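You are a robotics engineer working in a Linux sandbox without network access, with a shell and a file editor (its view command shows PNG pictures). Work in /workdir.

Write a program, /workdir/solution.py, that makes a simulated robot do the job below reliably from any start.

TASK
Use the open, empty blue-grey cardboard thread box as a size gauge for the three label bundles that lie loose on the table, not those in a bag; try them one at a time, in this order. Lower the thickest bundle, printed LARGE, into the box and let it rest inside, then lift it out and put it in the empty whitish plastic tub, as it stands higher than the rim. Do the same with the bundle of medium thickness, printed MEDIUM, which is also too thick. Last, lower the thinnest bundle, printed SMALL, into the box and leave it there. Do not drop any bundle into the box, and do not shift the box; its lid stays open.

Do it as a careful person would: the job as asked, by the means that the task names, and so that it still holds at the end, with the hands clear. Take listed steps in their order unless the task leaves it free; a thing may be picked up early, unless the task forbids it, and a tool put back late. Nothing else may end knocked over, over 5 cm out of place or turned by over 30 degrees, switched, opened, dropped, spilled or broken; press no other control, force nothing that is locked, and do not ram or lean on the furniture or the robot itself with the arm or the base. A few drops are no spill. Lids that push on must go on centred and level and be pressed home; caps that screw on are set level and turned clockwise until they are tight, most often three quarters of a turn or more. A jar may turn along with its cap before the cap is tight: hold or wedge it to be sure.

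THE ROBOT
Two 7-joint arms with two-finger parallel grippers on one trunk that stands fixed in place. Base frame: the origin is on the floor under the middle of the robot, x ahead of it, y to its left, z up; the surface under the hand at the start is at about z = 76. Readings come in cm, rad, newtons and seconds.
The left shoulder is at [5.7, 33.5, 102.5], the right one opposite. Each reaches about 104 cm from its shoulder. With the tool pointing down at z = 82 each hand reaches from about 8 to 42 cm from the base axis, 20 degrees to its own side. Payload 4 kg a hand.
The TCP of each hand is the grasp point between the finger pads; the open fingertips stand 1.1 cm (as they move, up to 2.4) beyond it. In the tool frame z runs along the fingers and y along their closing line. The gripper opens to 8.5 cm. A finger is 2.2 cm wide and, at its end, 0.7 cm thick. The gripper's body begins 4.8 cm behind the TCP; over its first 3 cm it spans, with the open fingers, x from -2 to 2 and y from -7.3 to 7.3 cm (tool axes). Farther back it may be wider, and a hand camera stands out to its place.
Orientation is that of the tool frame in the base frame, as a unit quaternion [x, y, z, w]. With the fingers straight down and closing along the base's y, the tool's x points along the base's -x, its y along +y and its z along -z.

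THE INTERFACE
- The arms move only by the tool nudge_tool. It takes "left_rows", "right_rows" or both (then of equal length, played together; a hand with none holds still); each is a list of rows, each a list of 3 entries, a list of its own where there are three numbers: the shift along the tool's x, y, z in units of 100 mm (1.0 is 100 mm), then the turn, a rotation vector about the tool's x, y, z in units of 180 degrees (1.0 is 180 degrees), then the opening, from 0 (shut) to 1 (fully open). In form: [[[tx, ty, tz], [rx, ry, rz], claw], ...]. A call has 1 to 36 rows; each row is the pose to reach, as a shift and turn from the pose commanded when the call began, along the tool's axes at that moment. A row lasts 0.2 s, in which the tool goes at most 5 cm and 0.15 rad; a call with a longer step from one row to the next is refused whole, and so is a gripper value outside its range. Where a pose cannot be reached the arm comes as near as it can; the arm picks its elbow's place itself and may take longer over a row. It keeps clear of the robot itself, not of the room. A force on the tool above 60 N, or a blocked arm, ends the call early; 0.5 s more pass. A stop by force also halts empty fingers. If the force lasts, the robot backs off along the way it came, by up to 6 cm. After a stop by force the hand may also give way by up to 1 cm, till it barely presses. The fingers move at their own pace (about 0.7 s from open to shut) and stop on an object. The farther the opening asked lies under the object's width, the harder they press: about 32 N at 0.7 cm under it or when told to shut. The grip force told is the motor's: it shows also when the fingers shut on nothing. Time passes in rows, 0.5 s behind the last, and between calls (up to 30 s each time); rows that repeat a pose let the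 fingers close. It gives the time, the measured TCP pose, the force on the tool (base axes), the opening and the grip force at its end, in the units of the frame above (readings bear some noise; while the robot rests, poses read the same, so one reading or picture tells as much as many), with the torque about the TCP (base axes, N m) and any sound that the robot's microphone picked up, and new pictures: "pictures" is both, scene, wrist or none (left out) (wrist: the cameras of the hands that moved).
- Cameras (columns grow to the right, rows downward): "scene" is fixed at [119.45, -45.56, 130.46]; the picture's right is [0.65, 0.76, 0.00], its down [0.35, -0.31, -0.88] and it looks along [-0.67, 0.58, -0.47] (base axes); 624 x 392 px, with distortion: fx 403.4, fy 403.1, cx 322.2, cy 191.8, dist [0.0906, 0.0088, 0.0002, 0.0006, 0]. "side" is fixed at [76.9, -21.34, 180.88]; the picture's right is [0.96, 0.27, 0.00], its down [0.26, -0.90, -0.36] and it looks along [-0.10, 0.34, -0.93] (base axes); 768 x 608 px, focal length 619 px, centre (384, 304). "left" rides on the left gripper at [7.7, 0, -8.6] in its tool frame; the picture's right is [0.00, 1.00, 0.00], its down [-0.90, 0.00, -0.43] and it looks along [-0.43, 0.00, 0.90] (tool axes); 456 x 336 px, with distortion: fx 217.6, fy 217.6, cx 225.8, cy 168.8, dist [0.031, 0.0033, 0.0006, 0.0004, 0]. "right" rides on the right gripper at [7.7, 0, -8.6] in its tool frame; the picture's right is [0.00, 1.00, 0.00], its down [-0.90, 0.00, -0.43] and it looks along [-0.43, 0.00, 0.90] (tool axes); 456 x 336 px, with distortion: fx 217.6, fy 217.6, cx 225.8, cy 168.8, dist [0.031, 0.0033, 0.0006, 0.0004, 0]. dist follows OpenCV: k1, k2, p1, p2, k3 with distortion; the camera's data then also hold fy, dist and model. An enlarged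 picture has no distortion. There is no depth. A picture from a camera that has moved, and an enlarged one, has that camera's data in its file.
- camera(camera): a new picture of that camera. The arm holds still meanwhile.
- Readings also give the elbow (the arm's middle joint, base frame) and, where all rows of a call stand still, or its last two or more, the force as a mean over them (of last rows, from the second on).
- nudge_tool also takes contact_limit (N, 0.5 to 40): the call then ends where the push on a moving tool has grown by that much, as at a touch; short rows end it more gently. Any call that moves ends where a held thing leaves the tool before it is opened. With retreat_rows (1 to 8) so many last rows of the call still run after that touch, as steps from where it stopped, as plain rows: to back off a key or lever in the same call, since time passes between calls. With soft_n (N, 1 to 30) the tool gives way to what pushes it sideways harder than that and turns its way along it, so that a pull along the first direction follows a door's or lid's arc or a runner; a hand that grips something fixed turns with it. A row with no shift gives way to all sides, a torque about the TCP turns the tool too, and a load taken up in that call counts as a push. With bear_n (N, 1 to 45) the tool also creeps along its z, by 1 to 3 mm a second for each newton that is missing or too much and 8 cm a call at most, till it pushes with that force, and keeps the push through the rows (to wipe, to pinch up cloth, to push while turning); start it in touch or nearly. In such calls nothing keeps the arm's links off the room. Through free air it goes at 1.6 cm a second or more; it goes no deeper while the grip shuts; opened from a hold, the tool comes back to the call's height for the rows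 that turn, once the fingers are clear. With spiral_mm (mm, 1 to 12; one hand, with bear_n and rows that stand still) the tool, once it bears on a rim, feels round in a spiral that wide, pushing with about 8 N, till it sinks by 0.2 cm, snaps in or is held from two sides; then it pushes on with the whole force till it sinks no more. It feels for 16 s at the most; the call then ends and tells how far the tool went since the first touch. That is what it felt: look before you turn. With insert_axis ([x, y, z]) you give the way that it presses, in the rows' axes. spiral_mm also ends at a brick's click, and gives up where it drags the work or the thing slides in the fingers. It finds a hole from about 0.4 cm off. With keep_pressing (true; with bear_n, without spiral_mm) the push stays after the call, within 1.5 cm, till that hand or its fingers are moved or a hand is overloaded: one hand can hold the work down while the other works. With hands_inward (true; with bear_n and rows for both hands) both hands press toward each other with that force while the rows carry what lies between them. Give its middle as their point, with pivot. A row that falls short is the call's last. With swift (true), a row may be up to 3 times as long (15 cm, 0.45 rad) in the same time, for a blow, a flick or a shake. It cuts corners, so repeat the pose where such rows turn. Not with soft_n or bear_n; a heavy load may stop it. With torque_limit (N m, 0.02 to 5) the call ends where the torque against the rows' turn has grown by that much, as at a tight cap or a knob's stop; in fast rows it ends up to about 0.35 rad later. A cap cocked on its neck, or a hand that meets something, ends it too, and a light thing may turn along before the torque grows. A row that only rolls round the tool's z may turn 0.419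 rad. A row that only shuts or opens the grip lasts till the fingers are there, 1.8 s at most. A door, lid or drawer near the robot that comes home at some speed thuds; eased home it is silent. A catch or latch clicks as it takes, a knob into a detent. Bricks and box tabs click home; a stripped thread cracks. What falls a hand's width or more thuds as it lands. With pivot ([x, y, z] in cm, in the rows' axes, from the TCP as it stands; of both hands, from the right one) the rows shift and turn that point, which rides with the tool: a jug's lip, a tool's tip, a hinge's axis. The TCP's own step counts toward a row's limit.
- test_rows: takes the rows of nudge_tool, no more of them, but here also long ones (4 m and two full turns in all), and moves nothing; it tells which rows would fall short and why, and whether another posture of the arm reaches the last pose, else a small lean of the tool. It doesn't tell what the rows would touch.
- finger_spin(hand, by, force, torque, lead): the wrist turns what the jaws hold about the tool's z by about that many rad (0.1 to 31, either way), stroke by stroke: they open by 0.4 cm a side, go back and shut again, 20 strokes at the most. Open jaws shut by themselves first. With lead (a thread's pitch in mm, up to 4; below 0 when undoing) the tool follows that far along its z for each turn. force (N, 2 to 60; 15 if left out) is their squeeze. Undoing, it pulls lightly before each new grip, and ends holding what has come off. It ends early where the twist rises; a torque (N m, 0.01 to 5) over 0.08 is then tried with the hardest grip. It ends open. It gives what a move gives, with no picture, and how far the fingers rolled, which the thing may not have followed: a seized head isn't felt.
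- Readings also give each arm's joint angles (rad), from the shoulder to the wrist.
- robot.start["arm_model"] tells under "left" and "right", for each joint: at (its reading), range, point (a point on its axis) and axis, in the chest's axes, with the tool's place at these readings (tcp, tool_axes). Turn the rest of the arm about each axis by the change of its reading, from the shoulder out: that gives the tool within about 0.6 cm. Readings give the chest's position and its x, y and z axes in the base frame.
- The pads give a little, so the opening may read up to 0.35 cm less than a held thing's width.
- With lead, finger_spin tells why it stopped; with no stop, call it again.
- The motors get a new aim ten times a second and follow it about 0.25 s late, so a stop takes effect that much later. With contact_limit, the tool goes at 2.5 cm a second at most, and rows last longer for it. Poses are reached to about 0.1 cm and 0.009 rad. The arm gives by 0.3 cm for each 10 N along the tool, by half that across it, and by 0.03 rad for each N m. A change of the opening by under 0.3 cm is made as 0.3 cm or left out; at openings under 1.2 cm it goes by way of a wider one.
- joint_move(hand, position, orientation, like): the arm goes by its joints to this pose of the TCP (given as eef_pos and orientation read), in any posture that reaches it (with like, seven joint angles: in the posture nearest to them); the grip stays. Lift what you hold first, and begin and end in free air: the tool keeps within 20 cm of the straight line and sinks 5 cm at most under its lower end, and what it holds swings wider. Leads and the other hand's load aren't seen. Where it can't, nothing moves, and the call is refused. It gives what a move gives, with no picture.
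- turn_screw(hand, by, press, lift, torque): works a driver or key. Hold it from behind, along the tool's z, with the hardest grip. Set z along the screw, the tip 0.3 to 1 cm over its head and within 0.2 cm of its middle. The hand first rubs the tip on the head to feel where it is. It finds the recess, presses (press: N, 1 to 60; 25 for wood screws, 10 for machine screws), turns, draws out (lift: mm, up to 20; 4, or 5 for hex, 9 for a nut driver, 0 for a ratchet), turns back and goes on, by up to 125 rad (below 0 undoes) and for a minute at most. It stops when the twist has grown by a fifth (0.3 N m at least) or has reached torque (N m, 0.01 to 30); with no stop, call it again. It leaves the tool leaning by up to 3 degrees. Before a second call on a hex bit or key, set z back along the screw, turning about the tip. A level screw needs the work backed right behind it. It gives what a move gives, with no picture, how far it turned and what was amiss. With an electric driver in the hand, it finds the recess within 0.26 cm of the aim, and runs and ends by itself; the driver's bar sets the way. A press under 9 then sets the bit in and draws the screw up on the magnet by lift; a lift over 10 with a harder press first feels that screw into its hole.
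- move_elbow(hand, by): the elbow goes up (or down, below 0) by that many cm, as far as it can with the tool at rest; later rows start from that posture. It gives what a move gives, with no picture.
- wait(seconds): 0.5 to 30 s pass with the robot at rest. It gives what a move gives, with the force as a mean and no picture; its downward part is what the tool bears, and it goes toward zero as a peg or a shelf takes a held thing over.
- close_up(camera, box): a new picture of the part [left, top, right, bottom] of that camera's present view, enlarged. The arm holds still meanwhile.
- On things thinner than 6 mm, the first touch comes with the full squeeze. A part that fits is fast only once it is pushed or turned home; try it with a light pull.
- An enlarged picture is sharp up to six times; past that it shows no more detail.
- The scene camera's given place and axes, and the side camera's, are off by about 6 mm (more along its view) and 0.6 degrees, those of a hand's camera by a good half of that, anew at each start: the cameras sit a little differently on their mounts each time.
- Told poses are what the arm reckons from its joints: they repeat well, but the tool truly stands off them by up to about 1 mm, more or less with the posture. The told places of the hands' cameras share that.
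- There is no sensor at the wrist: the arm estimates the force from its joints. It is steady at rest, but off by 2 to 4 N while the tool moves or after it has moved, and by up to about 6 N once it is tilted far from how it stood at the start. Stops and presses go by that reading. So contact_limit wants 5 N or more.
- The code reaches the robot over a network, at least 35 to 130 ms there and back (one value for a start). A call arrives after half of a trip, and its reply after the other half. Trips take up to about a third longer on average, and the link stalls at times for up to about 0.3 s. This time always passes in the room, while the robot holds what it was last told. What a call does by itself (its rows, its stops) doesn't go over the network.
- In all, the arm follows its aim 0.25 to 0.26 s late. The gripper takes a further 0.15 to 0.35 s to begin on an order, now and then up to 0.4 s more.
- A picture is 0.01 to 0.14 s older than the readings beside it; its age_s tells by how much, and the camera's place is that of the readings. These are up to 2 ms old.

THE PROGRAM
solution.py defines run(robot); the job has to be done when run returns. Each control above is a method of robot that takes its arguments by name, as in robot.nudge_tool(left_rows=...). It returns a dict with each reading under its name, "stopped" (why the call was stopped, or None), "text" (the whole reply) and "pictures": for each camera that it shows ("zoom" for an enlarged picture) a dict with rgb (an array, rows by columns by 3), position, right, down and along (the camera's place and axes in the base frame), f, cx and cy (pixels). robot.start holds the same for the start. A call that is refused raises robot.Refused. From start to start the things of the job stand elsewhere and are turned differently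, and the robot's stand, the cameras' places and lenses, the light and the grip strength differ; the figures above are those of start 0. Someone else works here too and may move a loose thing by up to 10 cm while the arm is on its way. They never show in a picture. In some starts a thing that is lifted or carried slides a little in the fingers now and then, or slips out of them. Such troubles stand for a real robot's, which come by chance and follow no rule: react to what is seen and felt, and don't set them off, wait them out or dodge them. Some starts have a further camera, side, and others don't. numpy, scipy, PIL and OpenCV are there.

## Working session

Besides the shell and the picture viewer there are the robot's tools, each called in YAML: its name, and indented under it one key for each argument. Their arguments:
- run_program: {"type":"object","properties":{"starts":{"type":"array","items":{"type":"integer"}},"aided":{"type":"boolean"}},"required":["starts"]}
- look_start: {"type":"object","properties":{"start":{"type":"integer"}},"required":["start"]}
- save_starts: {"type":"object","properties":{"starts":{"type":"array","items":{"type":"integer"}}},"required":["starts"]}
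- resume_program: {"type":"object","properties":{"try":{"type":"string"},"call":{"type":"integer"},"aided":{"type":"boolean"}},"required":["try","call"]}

Start 0 reads:
time_s: 0.0
left_eef_pos: [41.53, 19.8, 110.7]
left_orientation: [0.0, 1.0, -0.001, 0.0]
left_wrist_force: [0.0, 0.0, 0.0]
left_moment: [0.0, 0.0, 0.0]
left_finger_gap: 8.52
left_finger_force: 0.0
left_joint angles: [-0.504, 0.36, -1.225, 1.466, 0.337, 1.548, 2.435]
left_elbow: [18.02, 40.72, 142.11]
right_eef_pos: [42.07, -18.56, 113.85]
right_orientation: [0.0, 1.0, 0.0, 0.0]
right_wrist_force: [0.0, 0.0, 0.0]
right_moment: [0.0, 0.0, 0.0]
right_finger_gap: 8.52
right_finger_force: 0.0
right_joint angles: [-0.154, 0.241, -0.71, 1.346, 0.157, 1.611, 2.606]
right_elbow: [15.4, -35.22, 143.41]
chest position: [0.0, 0.01, 102.49]
chest axes: [[1.0, -0.0002, 0.0], [0.0002, 1.0, 0.0], [0.0, 0.0, 1.0]]
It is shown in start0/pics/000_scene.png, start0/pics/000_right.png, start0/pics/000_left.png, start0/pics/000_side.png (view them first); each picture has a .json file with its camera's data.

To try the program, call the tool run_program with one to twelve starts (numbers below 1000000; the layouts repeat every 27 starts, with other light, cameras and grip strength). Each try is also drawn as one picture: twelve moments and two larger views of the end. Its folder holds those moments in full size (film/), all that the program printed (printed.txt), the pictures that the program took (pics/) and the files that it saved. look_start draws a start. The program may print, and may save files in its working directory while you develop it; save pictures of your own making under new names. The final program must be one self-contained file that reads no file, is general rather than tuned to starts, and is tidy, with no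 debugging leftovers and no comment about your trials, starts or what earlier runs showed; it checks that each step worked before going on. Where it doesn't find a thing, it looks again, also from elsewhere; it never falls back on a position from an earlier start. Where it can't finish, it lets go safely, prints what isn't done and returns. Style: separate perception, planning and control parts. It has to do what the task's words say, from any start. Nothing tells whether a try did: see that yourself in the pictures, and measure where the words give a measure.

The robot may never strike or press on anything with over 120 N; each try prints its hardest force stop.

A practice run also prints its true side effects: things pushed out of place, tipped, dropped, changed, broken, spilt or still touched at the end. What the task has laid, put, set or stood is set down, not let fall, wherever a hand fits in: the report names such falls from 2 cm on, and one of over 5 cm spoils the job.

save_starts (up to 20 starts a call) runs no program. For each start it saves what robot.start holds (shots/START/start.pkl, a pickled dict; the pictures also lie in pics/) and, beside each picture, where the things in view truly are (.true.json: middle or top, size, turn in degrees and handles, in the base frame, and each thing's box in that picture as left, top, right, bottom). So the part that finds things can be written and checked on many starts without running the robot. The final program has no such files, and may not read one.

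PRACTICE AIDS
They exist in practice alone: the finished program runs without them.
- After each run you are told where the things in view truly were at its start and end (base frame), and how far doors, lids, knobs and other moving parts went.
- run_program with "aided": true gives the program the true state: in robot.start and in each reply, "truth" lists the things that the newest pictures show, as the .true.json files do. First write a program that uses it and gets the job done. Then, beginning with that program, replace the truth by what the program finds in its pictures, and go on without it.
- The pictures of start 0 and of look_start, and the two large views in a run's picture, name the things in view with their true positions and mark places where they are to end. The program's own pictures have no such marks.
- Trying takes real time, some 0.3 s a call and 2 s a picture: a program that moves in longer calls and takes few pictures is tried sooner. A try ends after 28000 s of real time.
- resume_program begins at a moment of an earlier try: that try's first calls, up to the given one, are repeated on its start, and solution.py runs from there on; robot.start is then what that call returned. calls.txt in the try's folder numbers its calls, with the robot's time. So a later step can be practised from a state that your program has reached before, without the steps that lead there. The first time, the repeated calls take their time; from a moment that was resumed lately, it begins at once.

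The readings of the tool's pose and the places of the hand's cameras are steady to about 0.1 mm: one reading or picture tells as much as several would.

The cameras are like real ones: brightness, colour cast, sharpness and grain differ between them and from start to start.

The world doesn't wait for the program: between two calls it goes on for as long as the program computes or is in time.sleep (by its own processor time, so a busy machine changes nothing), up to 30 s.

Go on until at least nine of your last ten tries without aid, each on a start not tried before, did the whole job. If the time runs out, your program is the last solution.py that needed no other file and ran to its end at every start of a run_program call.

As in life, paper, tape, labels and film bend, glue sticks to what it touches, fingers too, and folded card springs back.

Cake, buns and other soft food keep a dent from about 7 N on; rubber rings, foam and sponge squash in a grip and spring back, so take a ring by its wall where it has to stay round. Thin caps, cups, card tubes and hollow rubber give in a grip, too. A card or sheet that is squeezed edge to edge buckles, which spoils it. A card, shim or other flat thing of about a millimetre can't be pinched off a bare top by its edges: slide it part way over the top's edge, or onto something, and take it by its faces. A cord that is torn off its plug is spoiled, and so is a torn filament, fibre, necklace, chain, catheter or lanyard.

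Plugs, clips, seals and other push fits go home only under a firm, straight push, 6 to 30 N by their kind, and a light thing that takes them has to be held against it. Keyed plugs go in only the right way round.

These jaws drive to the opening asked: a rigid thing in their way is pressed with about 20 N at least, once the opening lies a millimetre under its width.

```bash
cd /workdir; ls -laR . | head -50; nproc; free -g; python3 -c "import sys,numpy,scipy,cv2,PIL;print(sys.version,numpy.__version__,scipy.__version__,cv2.__version__,PIL.__version__)"; for f in start0/pics/*.json; do echo $f; cat $f; echo; done
```

```text
.:
total 16
drwxr-xr-x  4 agent agent 4096 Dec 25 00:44 .
drwxr-xr-x 22 root  root  4096 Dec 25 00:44 ..
drwxr-xr-x  2 agent agent 4096 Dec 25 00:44 pics
drwxr-xr-x  3 agent agent 4096 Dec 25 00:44 start0

./pics:
total 8
drwxr-xr-x 2 agent agent 4096 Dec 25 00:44 .
drwxr-xr-x 4 agent agent 4096 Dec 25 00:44 ..

./start0:
total 12
drwxr-xr-x 3 agent agent 4096 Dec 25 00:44 .
drwxr-xr-x 4 agent agent 4096 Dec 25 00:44 ..
drwxr-xr-x 2 agent agent 4096 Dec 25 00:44 pics

./start0/pics:
total 1532
drwxr-xr-x 2 agent agent   4096 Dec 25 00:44 .
drwxr-xr-x 3 agent agent   4096 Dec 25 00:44 ..
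-rw-r--r-- 1 agent agent    270 Jan  1  1970 000_left.json
-rw-r--r-- 1 agent agent 197049 Jan  1  1970 000_left.png
-rw-r--r-- 1 agent agent    267 Jan  1  1970 000_right.json
-rw-r--r-- 1 agent agent 237178 Jan  1  1970 000_right.png
-rw-r--r-- 1 agent agent    274 Jan  1  1970 000_scene.json
-rw-r--r-- 1 agent agent 411787 Jan  1  1970 000_scene.png
-rw-r--r-- 1 agent agent    193 Jan  1  1970 000_side.json
-rw-r--r-- 1 agent agent 689605 Jan  1  1970 000_side.png
2
               total        used        free      shared  buff/cache   available
Mem:               3           0           3           0           0           3
Swap:              0           0           0
3.13.15 (main, Aug  5 2026, 12:25:43) [GCC 15.3.0] 2.3.5 1.16.1 4.12.0 12.3.0
start0/pics/000_left.json
{"position": [33.81, 19.78, 119.32], "right": [-0.0002, 1.0, -0.001], "down": [0.9033, 0.0006, 0.4289], "along": [0.4289, -0.0008, -0.9033], "f": 217.6, "cx": 225.8, "cy": 168.8, "fy": 217.6, "dist": [0.031, 0.0033, 0.0006, 0.0004, 0], "model": "radial", "age_s": 0.022}
start0/pics/000_right.json
{"position": [34.4, -18.65, 122.37], "right": [0.0007, 1.0, 0.0], "down": [0.9036, -0.0006, 0.4283], "along": [0.4283, -0.0003, -0.9036], "f": 217.6, "cx": 225.8, "cy": 168.8, "fy": 217.6, "dist": [0.031, 0.0033, 0.0006, 0.0004, 0], "model": "radial", "age_s": 0.045}
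start0/pics/000_scene.json
{"position": [119.45, -45.56, 130.46], "right": [0.6536, 0.7568, 0.0], "down": [0.3545, -0.3062, -0.8835], "along": [-0.6687, 0.5775, -0.4684], "f": 403.4, "cx": 322.2, "cy": 191.8, "fy": 403.1, "dist": [0.0906, 0.0088, 0.0002, 0.0006, 0], "model": "radial", "age_s": 0.095}
start0/pics/000_side.json
{"position": [76.9, -21.34, 180.88], "right": [0.9619, 0.2734, 0.0], "down": [0.2555, -0.899, -0.3558], "along": [-0.0973, 0.3423, -0.9346], "f": 619.4, "cx": 384.0, "cy": 304.0, "age_s": 0.09}
```

View /workdir/start0/pics/000_scene.png

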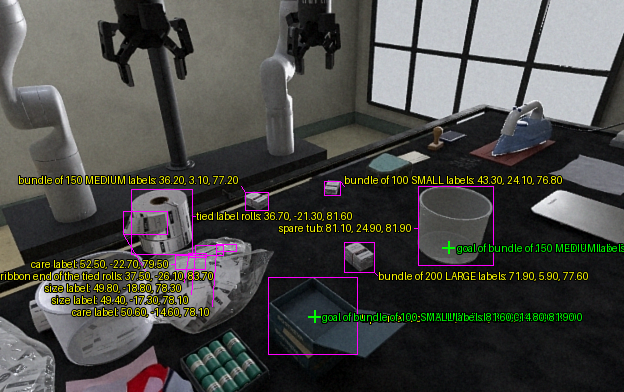

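View /workdir/start0/pics/000_side.png

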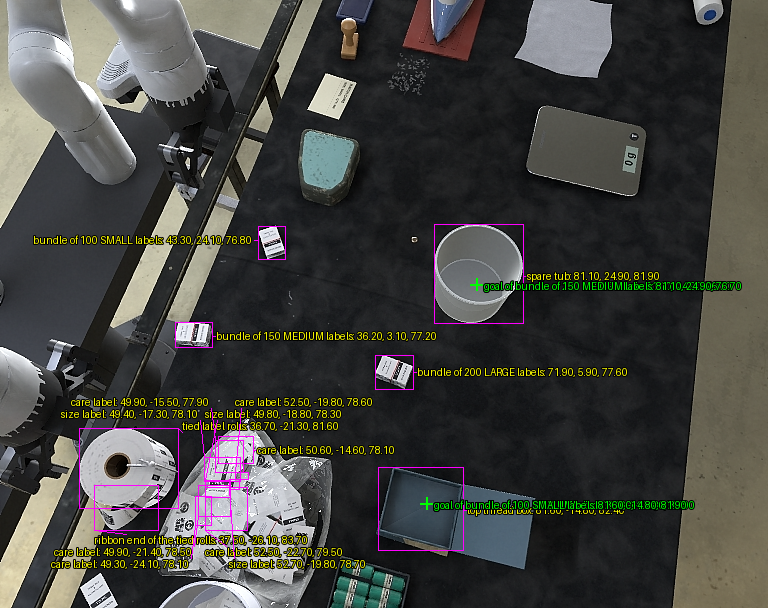

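View /workdir/start0/pics/000_left.png

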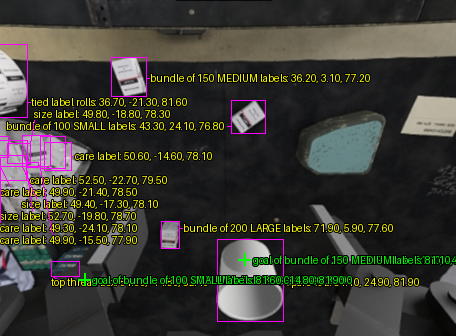

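View /workdir/start0/pics/000_right.png

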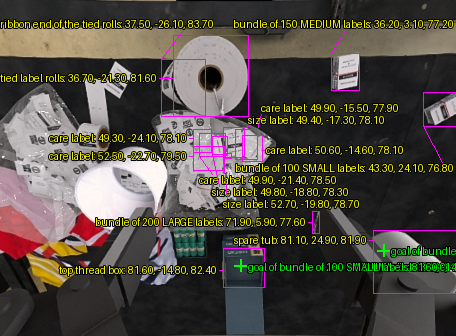

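save_starts:
  starts: [0,1,2,3,4,5,6,7,8,9,10,11,12,13,14,15,16,17,18,19]

```text
shots/0: start.pkl, pics/000_scene.true.json, pics/000_right.true.json, pics/000_left.true.json, pics/000_side.true.json
shots/1: start.pkl, pics/000_scene.true.json, pics/000_right.true.json, pics/000_left.true.json, pics/000_side.true.json
shots/2: start.pkl, pics/000_scene.true.json, pics/000_right.true.json, pics/000_left.true.json, pics/000_side.true.json
shots/3: start.pkl, pics/000_scene.true.json, pics/000_right.true.json, pics/000_left.true.json, pics/000_side.true.json
shots/4: start.pkl, pics/000_scene.true.json, pics/000_right.true.json, pics/000_left.true.json, pics/000_side.true.json
shots/5: start.pkl, pics/000_scene.true.json, pics/000_right.true.json, pics/000_left.true.json, pics/000_side.true.json
shots/6: start.pkl, pics/000_scene.true.json, pics/000_right.true.json, pics/000_left.true.json, pics/000_side.true.json
shots/7: start.pkl, pics/000_scene.true.json, pics/000_right.true.json, pics/000_left.true.json, pics/000_side.true.json
shots/8: start.pkl, pics/000_scene.true.json, pics/000_right.true.json, pics/000_left.true.json, pics/000_side.true.json
shots/9: start.pkl, pics/000_scene.true.json, pics/000_right.true.json, pics/000_left.true.json, pics/000_side.true.json
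shots/10: start.pkl, pics/000_scene.true.json, pics/000_right.true.json, pics/000_left.true.json, pics/000_side.true.json
shots/11: start.pkl, pics/000_scene.true.json, pics/000_right.true.json, pics/000_left.true.json, pics/000_side.true.json
shots/12: start.pkl, pics/000_scene.true.json, pics/000_right.true.json, pics/000_left.true.json, pics/000_side.true.json
shots/13: start.pkl, pics/000_scene.true.json, pics/000_right.true.json, pics/000_left.true.json, pics/000_side.true.json
shots/14: start.pkl, pics/000_scene.true.json, pics/000_right.true.json, pics/000_left.true.json, pics/000_side.true.json
shots/15: start.pkl, pics/000_scene.true.json, pics/000_right.true.json, pics/000_left.true.json, pics/000_side.true.json
shots/16: start.pkl, pics/000_scene.true.json, pics/000_right.true.json, pics/000_left.true.json, pics/000_side.true.json
shots/17: start.pkl, pics/000_scene.true.json, pics/000_right.true.json, pics/000_left.true.json, pics/000_side.true.json
shots/18: start.pkl, pics/000_scene.true.json, pics/000_right.true.json, pics/000_left.true.json, pics/000_side.true.json
shots/19: start.pkl, pics/000_scene.true.json, pics/000_right.true.json, pics/000_left.true.json, pics/000_side.true.json
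```

```bash
cd /workdir; ls shots/0 shots/0/pics; python3 - <<'E'
import pickle,json,numpy as np
s=pickle.load(open('shots/0/start.pkl','rb'))
def show(d,ind=0):
    for k,v in d.items():
        if isinstance(v,dict):
            print(' '*ind+k+':'); show(v,ind+2)
        elif isinstance(v,np.ndarray) and v.size>20: print(' '*ind+k,v.shape,v.dtype)
        else: print(' '*ind+k,repr(v))
show(s)
print(open('shots/0/pics/000_side.true.json').read())
E
```

```text
shots/0:
pics
start.pkl

shots/0/pics:
000_left.json
000_left.png
000_left.true.json
000_right.json
000_right.png
000_right.true.json
000_scene.json
000_scene.png
000_scene.true.json
000_side.json
000_side.png
000_side.true.json
stopped None
text 'time_s: 0.0\nleft_eef_pos: [41.53, 19.8, 110.7]\nleft_orientation: [0.0, 1.0, -0.001, 0.0]\nleft_wrist_force: [0.0, 0.0, 0.0]\nleft_moment: [0.0, 0.0, 0.0]\nleft_finger_gap: 8.52\nleft_finger_force: 0.0\nleft_joint angles: [-0.504, 0.36, -1.225, 1.466, 0.337, 1.548, 2.435]\nleft_elbow: [18.02, 40.72, 142.11]\nright_eef_pos: [42.07, -18.56, 113.85]\nright_orientation: [0.0, 1.0, 0.0, 0.0]\nright_wrist_force: [0.0, 0.0, 0.0]\nright_moment: [0.0, 0.0, 0.0]\nright_finger_gap: 8.52\nright_finger_force: 0.0\nright_joint angles: [-0.154, 0.241, -0.71, 1.346, 0.157, 1.611, 2.606]\nright_elbow: [15.4, -35.22, 143.41]\nchest position: [0.0, 0.01, 102.49]\nchest axes: [[1.0, -0.0002, 0.0], [0.0002, 1.0, 0.0], [0.0, 0.0, 1.0]]'
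time_s 0.0
left_eef_pos [41.53, 19.8, 110.7]
left_orientation [0.0, 1.0, -0.001, 0.0]
left_wrist_force [0.0, 0.0, 0.0]
left_moment [0.0, 0.0, 0.0]
left_finger_gap 8.52
left_finger_force 0.0
left_joint angles [-0.504, 0.36, -1.225, 1.466, 0.337, 1.548, 2.435]
left_elbow [18.02, 40.72, 142.11]
right_eef_pos [42.07, -18.56, 113.85]
right_orientation [0.0, 1.0, 0.0, 0.0]
right_wrist_force [0.0, 0.0, 0.0]
right_moment [0.0, 0.0, 0.0]
right_finger_gap 8.52
right_finger_force 0.0
right_joint angles [-0.154, 0.241, -0.71, 1.346, 0.157, 1.611, 2.606]
right_elbow [15.4, -35.22, 143.41]
chest position [0.0, 0.01, 102.49]
chest axes [[1.0, -0.0002, 0.0], [0.0002, 1.0, 0.0], [0.0, 0.0, 1.0]]
pictures:
  scene:
    position array([119.45, -45.56, 130.46])
    right array([0.6536, 0.7568, 0.    ])
    down array([ 0.3545, -0.3062, -0.8835])
    along array([-0.6687,  0.5775, -0.4684])
    f 403.4
    cx 322.2
    cy 191.8
    fy 403.1
    dist array([0.0906, 0.0088, 0.0002, 0.0006, 0.    ])
    model 'radial'
    age_s 0.095
    rgb (392, 624, 3) uint8
  right:
    position array([ 34.4 , -18.65, 122.37])
    right array([7.e-04, 1.e+00, 0.e+00])
    down array([ 9.036e-01, -6.000e-04,  4.283e-01])
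    along array([ 4.283e-01, -3.000e-04, -9.036e-01])
    f 217.6
    cx 225.8
    cy 168.8
    fy 217.6
    dist array([0.031 , 0.0033, 0.0006, 0.0004, 0.    ])
    model 'radial'
    age_s 0.045
    rgb (336, 456, 3) uint8
  left:
    position array([ 33.81,  19.78, 119.32])
    right array([-2.e-04,  1.e+00, -1.e-03])
    down array([9.033e-01, 6.000e-04, 4.289e-01])
    along array([ 4.289e-01, -8.000e-04, -9.033e-01])
    f 217.6
    cx 225.8
    cy 168.8
    fy 217.6
    dist array([0.031 , 0.0033, 0.0006, 0.0004, 0.    ])
    model 'radial'
    age_s 0.022
    rgb (336, 456, 3) uint8
  side:
    position array([ 76.9 , -21.34, 180.88])
    right array([0.9619, 0.2734, 0.    ])
    down array([ 0.2555, -0.899 , -0.3558])
    along array([-0.0973,  0.3423, -0.9346])
    f 619.4
    cx 384.0
    cy 304.0
    age_s 0.09
    rgb (608, 768, 3) uint8
arm_model:
  left:
    at [-0.50388, 0.35919, -1.2247, 1.4666, 0.33685, 1.54846, 2.43456]
    range [[-3.05433, 3.05433], [-2.19911, 2.19911], [-3.05433, 3.05433], [0.03491, 2.53073], [-3.05433, 3.05433], [-2.04204, 2.04204], [-3.05433, 3.05433]]
    point [[6.0, 33.0, -12.84], [5.74, 33.47, 0.0], [11.91, 37.6, 19.7], [18.0, 40.71, 39.6], [33.46, 26.72, 39.37], [41.5, 19.83, 39.15], [41.51, 19.8, 22.4]]
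    axis [[0.0, 0.0, -1.0], [-0.4828, 0.8757, 0.0], [0.3079, 0.1697, 0.9362], [0.6074, 0.7223, -0.3307], [0.7604, -0.6491, -0.0212], [0.6493, 0.7606, -0.0003], [0.0007, -0.001, -1.0]]
    slides [False, False, False, False, False, False, False]
    tcp [41.52, 19.79, 8.19]
    tool_axes [[-1.0, -0.0004, -0.0007], [-0.0004, 1.0, -0.001], [0.0007, -0.001, -1.0]]
  right:
    at [-0.15324, 0.2412, -0.71017, 1.34547, 0.15656, 1.61146, 2.60525]
    range [[-3.05433, 3.05433], [-2.19911, 2.19911], [-3.05433, 3.05433], [0.03491, 2.53073], [-3.05433, 3.05433], [-2.04204, 2.04204], [-3.05433, 3.05433]]
    point [[6.0, -33.0, -12.84], [5.92, -33.53, 0.0], [10.79, -34.93, 20.43], [15.43, -35.16, 40.96], [33.01, -23.98, 41.9], [42.1, -18.56, 42.33], [42.09, -18.55, 25.58]]
    axis [[0.0, 0.0, 1.0], [0.1527, 0.9883, 0.0], [-0.236, 0.0365, -0.9711], [-0.51, 0.846, 0.1557], [-0.859, -0.5104, -0.0405], [-0.5108, 0.8597, 0.0], [0.0001, 0.0001, 1.0]]
    slides [False, False, False, False, False, False, False]
    tcp [42.08, -18.55, 11.38]
    tool_axes [[-1.0, 0.0002, 0.0001], [0.0002, 1.0, -0.0001], [-0.0001, -0.0001, -1.0]]
{"time_s": 0.0, "things": [{"name": "bundle of 200 LARGE labels", "centre": [71.9, 5.9, 77.6], "size": [3.5, 5.6, 3.2], "yaw": -98.0, "tilt": 0, "foot_top_z": [76.0, 79.2], "box": [375, 355, 413, 389]}, {"name": "top thread box", "centre": [81.6, -14.8, 82.4], "size": [9.5, 11.0, 2.4], "yaw": -89.0, "tilt": 0, "foot_top_z": [81.2, 83.6], "box": [378, 467, 463, 550]}, {"name": "spare tub", "centre": [81.1, 24.9, 81.9], "size": [14.2, 14.0, 11.8], "yaw": 3.0, "tilt": 0, "foot_top_z": [76.0, 87.8], "box": [434, 224, 523, 323]}, {"name": "bundle of 150 MEDIUM labels", "centre": [36.2, 3.1, 77.2], "size": [3.5, 5.6, 2.4], "yaw": -80.0, "tilt": 0, "foot_top_z": [76.0,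 78.4], "box": [175, 322, 212, 347]}, {"name": "bundle of 100 SMALL labels", "centre": [43.3, 24.1, 76.8], "size": [3.5, 5.6, 1.6], "yaw": -144.0, "tilt": 0, "foot_top_z": [76.0, 77.6], "box": [258, 226, 285, 259]}, {"name": "ribbon end of the tied rolls", "centre": [37.5, -26.1, 83.7], "corners": [[39.7, -28.8, 82.7], [42.2, -22.5, 85.0], [31.7, -23.9, 84.2], [35.3, -28.7, 82.0]], "top_z": 86.2, "own_corners": [[42.2, -22.5, 82.7], [32.2, -24.4, 80.8], [31.7, -23.9, 84.2], [42.2, -22.5, 86.2]], "lies_open": 0.53, "box": [94, 485, 158, 530]}, {"name": "tied label rolls", "centre": [36.7, -21.3, 81.6], "size": [11.0, 11.2, 11.3], "yaw": -90.0, "tilt": 0, "foot_top_z": [76.0, 87.3], "box": [79, 428, 178, 508]}, {"name": "care label", "centre": [52.5, -22.7, 79.5], "corners": [[55.3, -20.9, 79.4], [52.1, -19.4, 79.4], [49.7, -24.4, 79.6], [52.9, -25.9, 79.7]], "top_z": 79.7, "own_corners": [[55.3, -20.9, 79.4], [52.1, -19.4, 79.4], [49.7, -24.4, 79.6], [52.9, -25.9, 79.7]], "lies_open": 1.0, "box": [205, 487, 247, 530]}, {"name": "care label", "centre": [49.9, -21.4, 78.5], "corners": [[52.7, -19.9, 79.4], [49.9, -18.2, 78.0], [47.2, -23.0, 77.5], [49.8, -24.7, 78.8]], "top_z": 79.4, "own_corners": [[47.2, -23.0, 77.5], [49.8, -24.7, 78.8], [52.7, -19.9, 79.4], [49.9, -18.2, 78.0]], "lies_open": 1.0, "box": [198, 485, 230, 516]}, {"name": "size label", "centre": [49.8, -18.8, 78.3], "corners": [[51.8, -21.1, 79.4], [51.2, -15.7, 78.3], [47.8, -16.4, 77.2], [48.5, -21.8, 78.6]], "top_z": 79.4, "own_corners": [[51.2, -15.7, 78.3], [47.8, -16.4, 77.2], [48.5, -21.8, 78.6], [51.8, -21.1, 79.4]], "lies_open": 1.0, "box": [205, 480, 230, 497]}, {"name": "size label", "centre": [49.4, -17.3, 78.1], "corners": [[52.3, -18.5, 79.0], [51.8, -15.1, 78.6], [46.5, -16.1, 77.1], [47.0, -19.5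, 77.6]], "top_z": 79.0, "own_corners": [[46.5, -16.1, 77.1], [47.0, -19.5, 77.6], [52.3, -18.5, 79.0], [51.8, -15.1, 78.6]], "lies_open": 1.0, "box": [204, 457, 240, 481]}, {"name": "size label", "centre": [52.7, -19.8, 78.7], "corners": [[55.7, -21.1, 78.9], [55.1, -17.6, 78.4], [49.7, -18.7, 78.1], [50.3, -22.0, 78.8]], "top_z": 79.3, "own_corners": [[55.7, -21.1, 78.9], [55.1, -17.6, 78.4], [49.7, -18.7, 78.1], [50.3, -22.0, 78.8]], "lies_open": 1.0, "box": [229, 479, 239, 489]}, {"name": "care label", "centre": [52.5, -19.8, 78.6], "corners": [[54.8, -22.1, 79.1], [53.7, -16.7, 78.2], [50.3, -17.5, 78.0], [51.4, -22.9, 78.9]], "top_z": 79.1, "own_corners": [[51.4, -22.9, 78.9], [54.8, -22.1, 79.1], [53.7, -16.7, 78.2], [50.3, -17.5, 78.0]], "lies_open": 1.0, "box": [235, 472, 248, 479]}, {"name": "care label", "centre": [49.3, -24.1, 78.1], "corners": [[52.1, -22.5, 79.2], [46.8, -22.2, 77.1], [46.6, -25.7, 77.0], [51.8, -26.0, 79.1]], "top_z": 79.2, "own_corners": [[46.8, -22.2, 77.1], [46.6, -25.7, 77.0], [51.8, -26.0, 79.1], [52.1, -22.5, 79.2]], "lies_open": 1.0, "box": [195, 496, 211, 525]}, {"name": "care label", "centre": [49.9, -15.5, 77.9], "corners": [[52.9, -16.2, 79.0], [49.2, -12.3, 77.5], [46.9, -14.8, 76.8], [50.6, -18.7, 78.4]], "top_z": 79.0, "own_corners": [[49.2, -12.3, 77.5], [46.9, -14.8, 76.8], [50.6, -18.7, 78.4], [52.9, -16.2, 79.0]], "lies_open": 1.0, "box": [215, 440, 243, 472]}, {"name": "care label", "centre": [50.6, -14.6, 78.1], "corners": [[53.5, -13.2, 78.6], [50.7, -11.3, 77.8], [47.7, -16.1, 77.5], [50.5, -17.9, 78.4]], "top_z": 78.6, "own_corners": [[47.7, -16.1, 77.5], [50.5, -17.9, 78.4], [53.5, -13.2, 78.6], [50.7, -11.3, 77.8]], "lies_open": 1.0, "box": [218, 436, 253, 463]}]}
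```

save_starts:
  starts: [20,21,22,23,24,25,26,27,28,29,30,31,32,33,34,35,36,37,38,39]

```text
shots/20: start.pkl, pics/000_scene.true.json, pics/000_right.true.json, pics/000_left.true.json, pics/000_side.true.json
shots/21: start.pkl, pics/000_scene.true.json, pics/000_right.true.json, pics/000_left.true.json, pics/000_side.true.json
shots/22: start.pkl, pics/000_scene.true.json, pics/000_right.true.json, pics/000_left.true.json, pics/000_side.true.json
shots/23: start.pkl, pics/000_scene.true.json, pics/000_right.true.json, pics/000_left.true.json, pics/000_side.true.json
shots/24: start.pkl, pics/000_scene.true.json, pics/000_right.true.json, pics/000_left.true.json, pics/000_side.true.json
shots/25: start.pkl, pics/000_scene.true.json, pics/000_right.true.json, pics/000_left.true.json, pics/000_side.true.json
shots/26: start.pkl, pics/000_scene.true.json, pics/000_right.true.json, pics/000_left.true.json, pics/000_side.true.json
shots/27: start.pkl, pics/000_scene.true.json, pics/000_right.true.json, pics/000_left.true.json, pics/000_side.true.json
shots/28: start.pkl, pics/000_scene.true.json, pics/000_right.true.json, pics/000_left.true.json, pics/000_side.true.json
shots/29: start.pkl, pics/000_scene.true.json, pics/000_right.true.json, pics/000_left.true.json, pics/000_side.true.json
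shots/30: start.pkl, pics/000_scene.true.json, pics/000_right.true.json, pics/000_left.true.json, pics/000_side.true.json
shots/31: start.pkl, pics/000_scene.true.json, pics/000_right.true.json, pics/000_left.true.json, pics/000_side.true.json
shots/32: start.pkl, pics/000_scene.true.json, pics/000_right.true.json, pics/000_left.true.json, pics/000_side.true.json
shots/33: start.pkl, pics/000_scene.true.json, pics/000_right.true.json, pics/000_left.true.json, pics/000_side.true.json
shots/34: start.pkl, pics/000_scene.true.json, pics/000_right.true.json, pics/000_left.true.json, pics/000_side.true.json
shots/35: start.pkl, pics/000_scene.true.json, pics/000_right.true.json, pics/000_left.true.json, pics/000_side.true.json
shots/36: start.pkl, pics/000_scene.true.json, pics/000_right.true.json, pics/000_left.true.json, pics/000_side.true.json
shots/37: start.pkl, pics/000_scene.true.json, pics/000_right.true.json, pics/000_left.true.json, pics/000_side.true.json
shots/38: start.pkl, pics/000_scene.true.json, pics/000_right.true.json, pics/000_left.true.json, pics/000_side.true.json
shots/39: start.pkl, pics/000_scene.true.json, pics/000_right.true.json, pics/000_left.true.json, pics/000_side.true.json
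```

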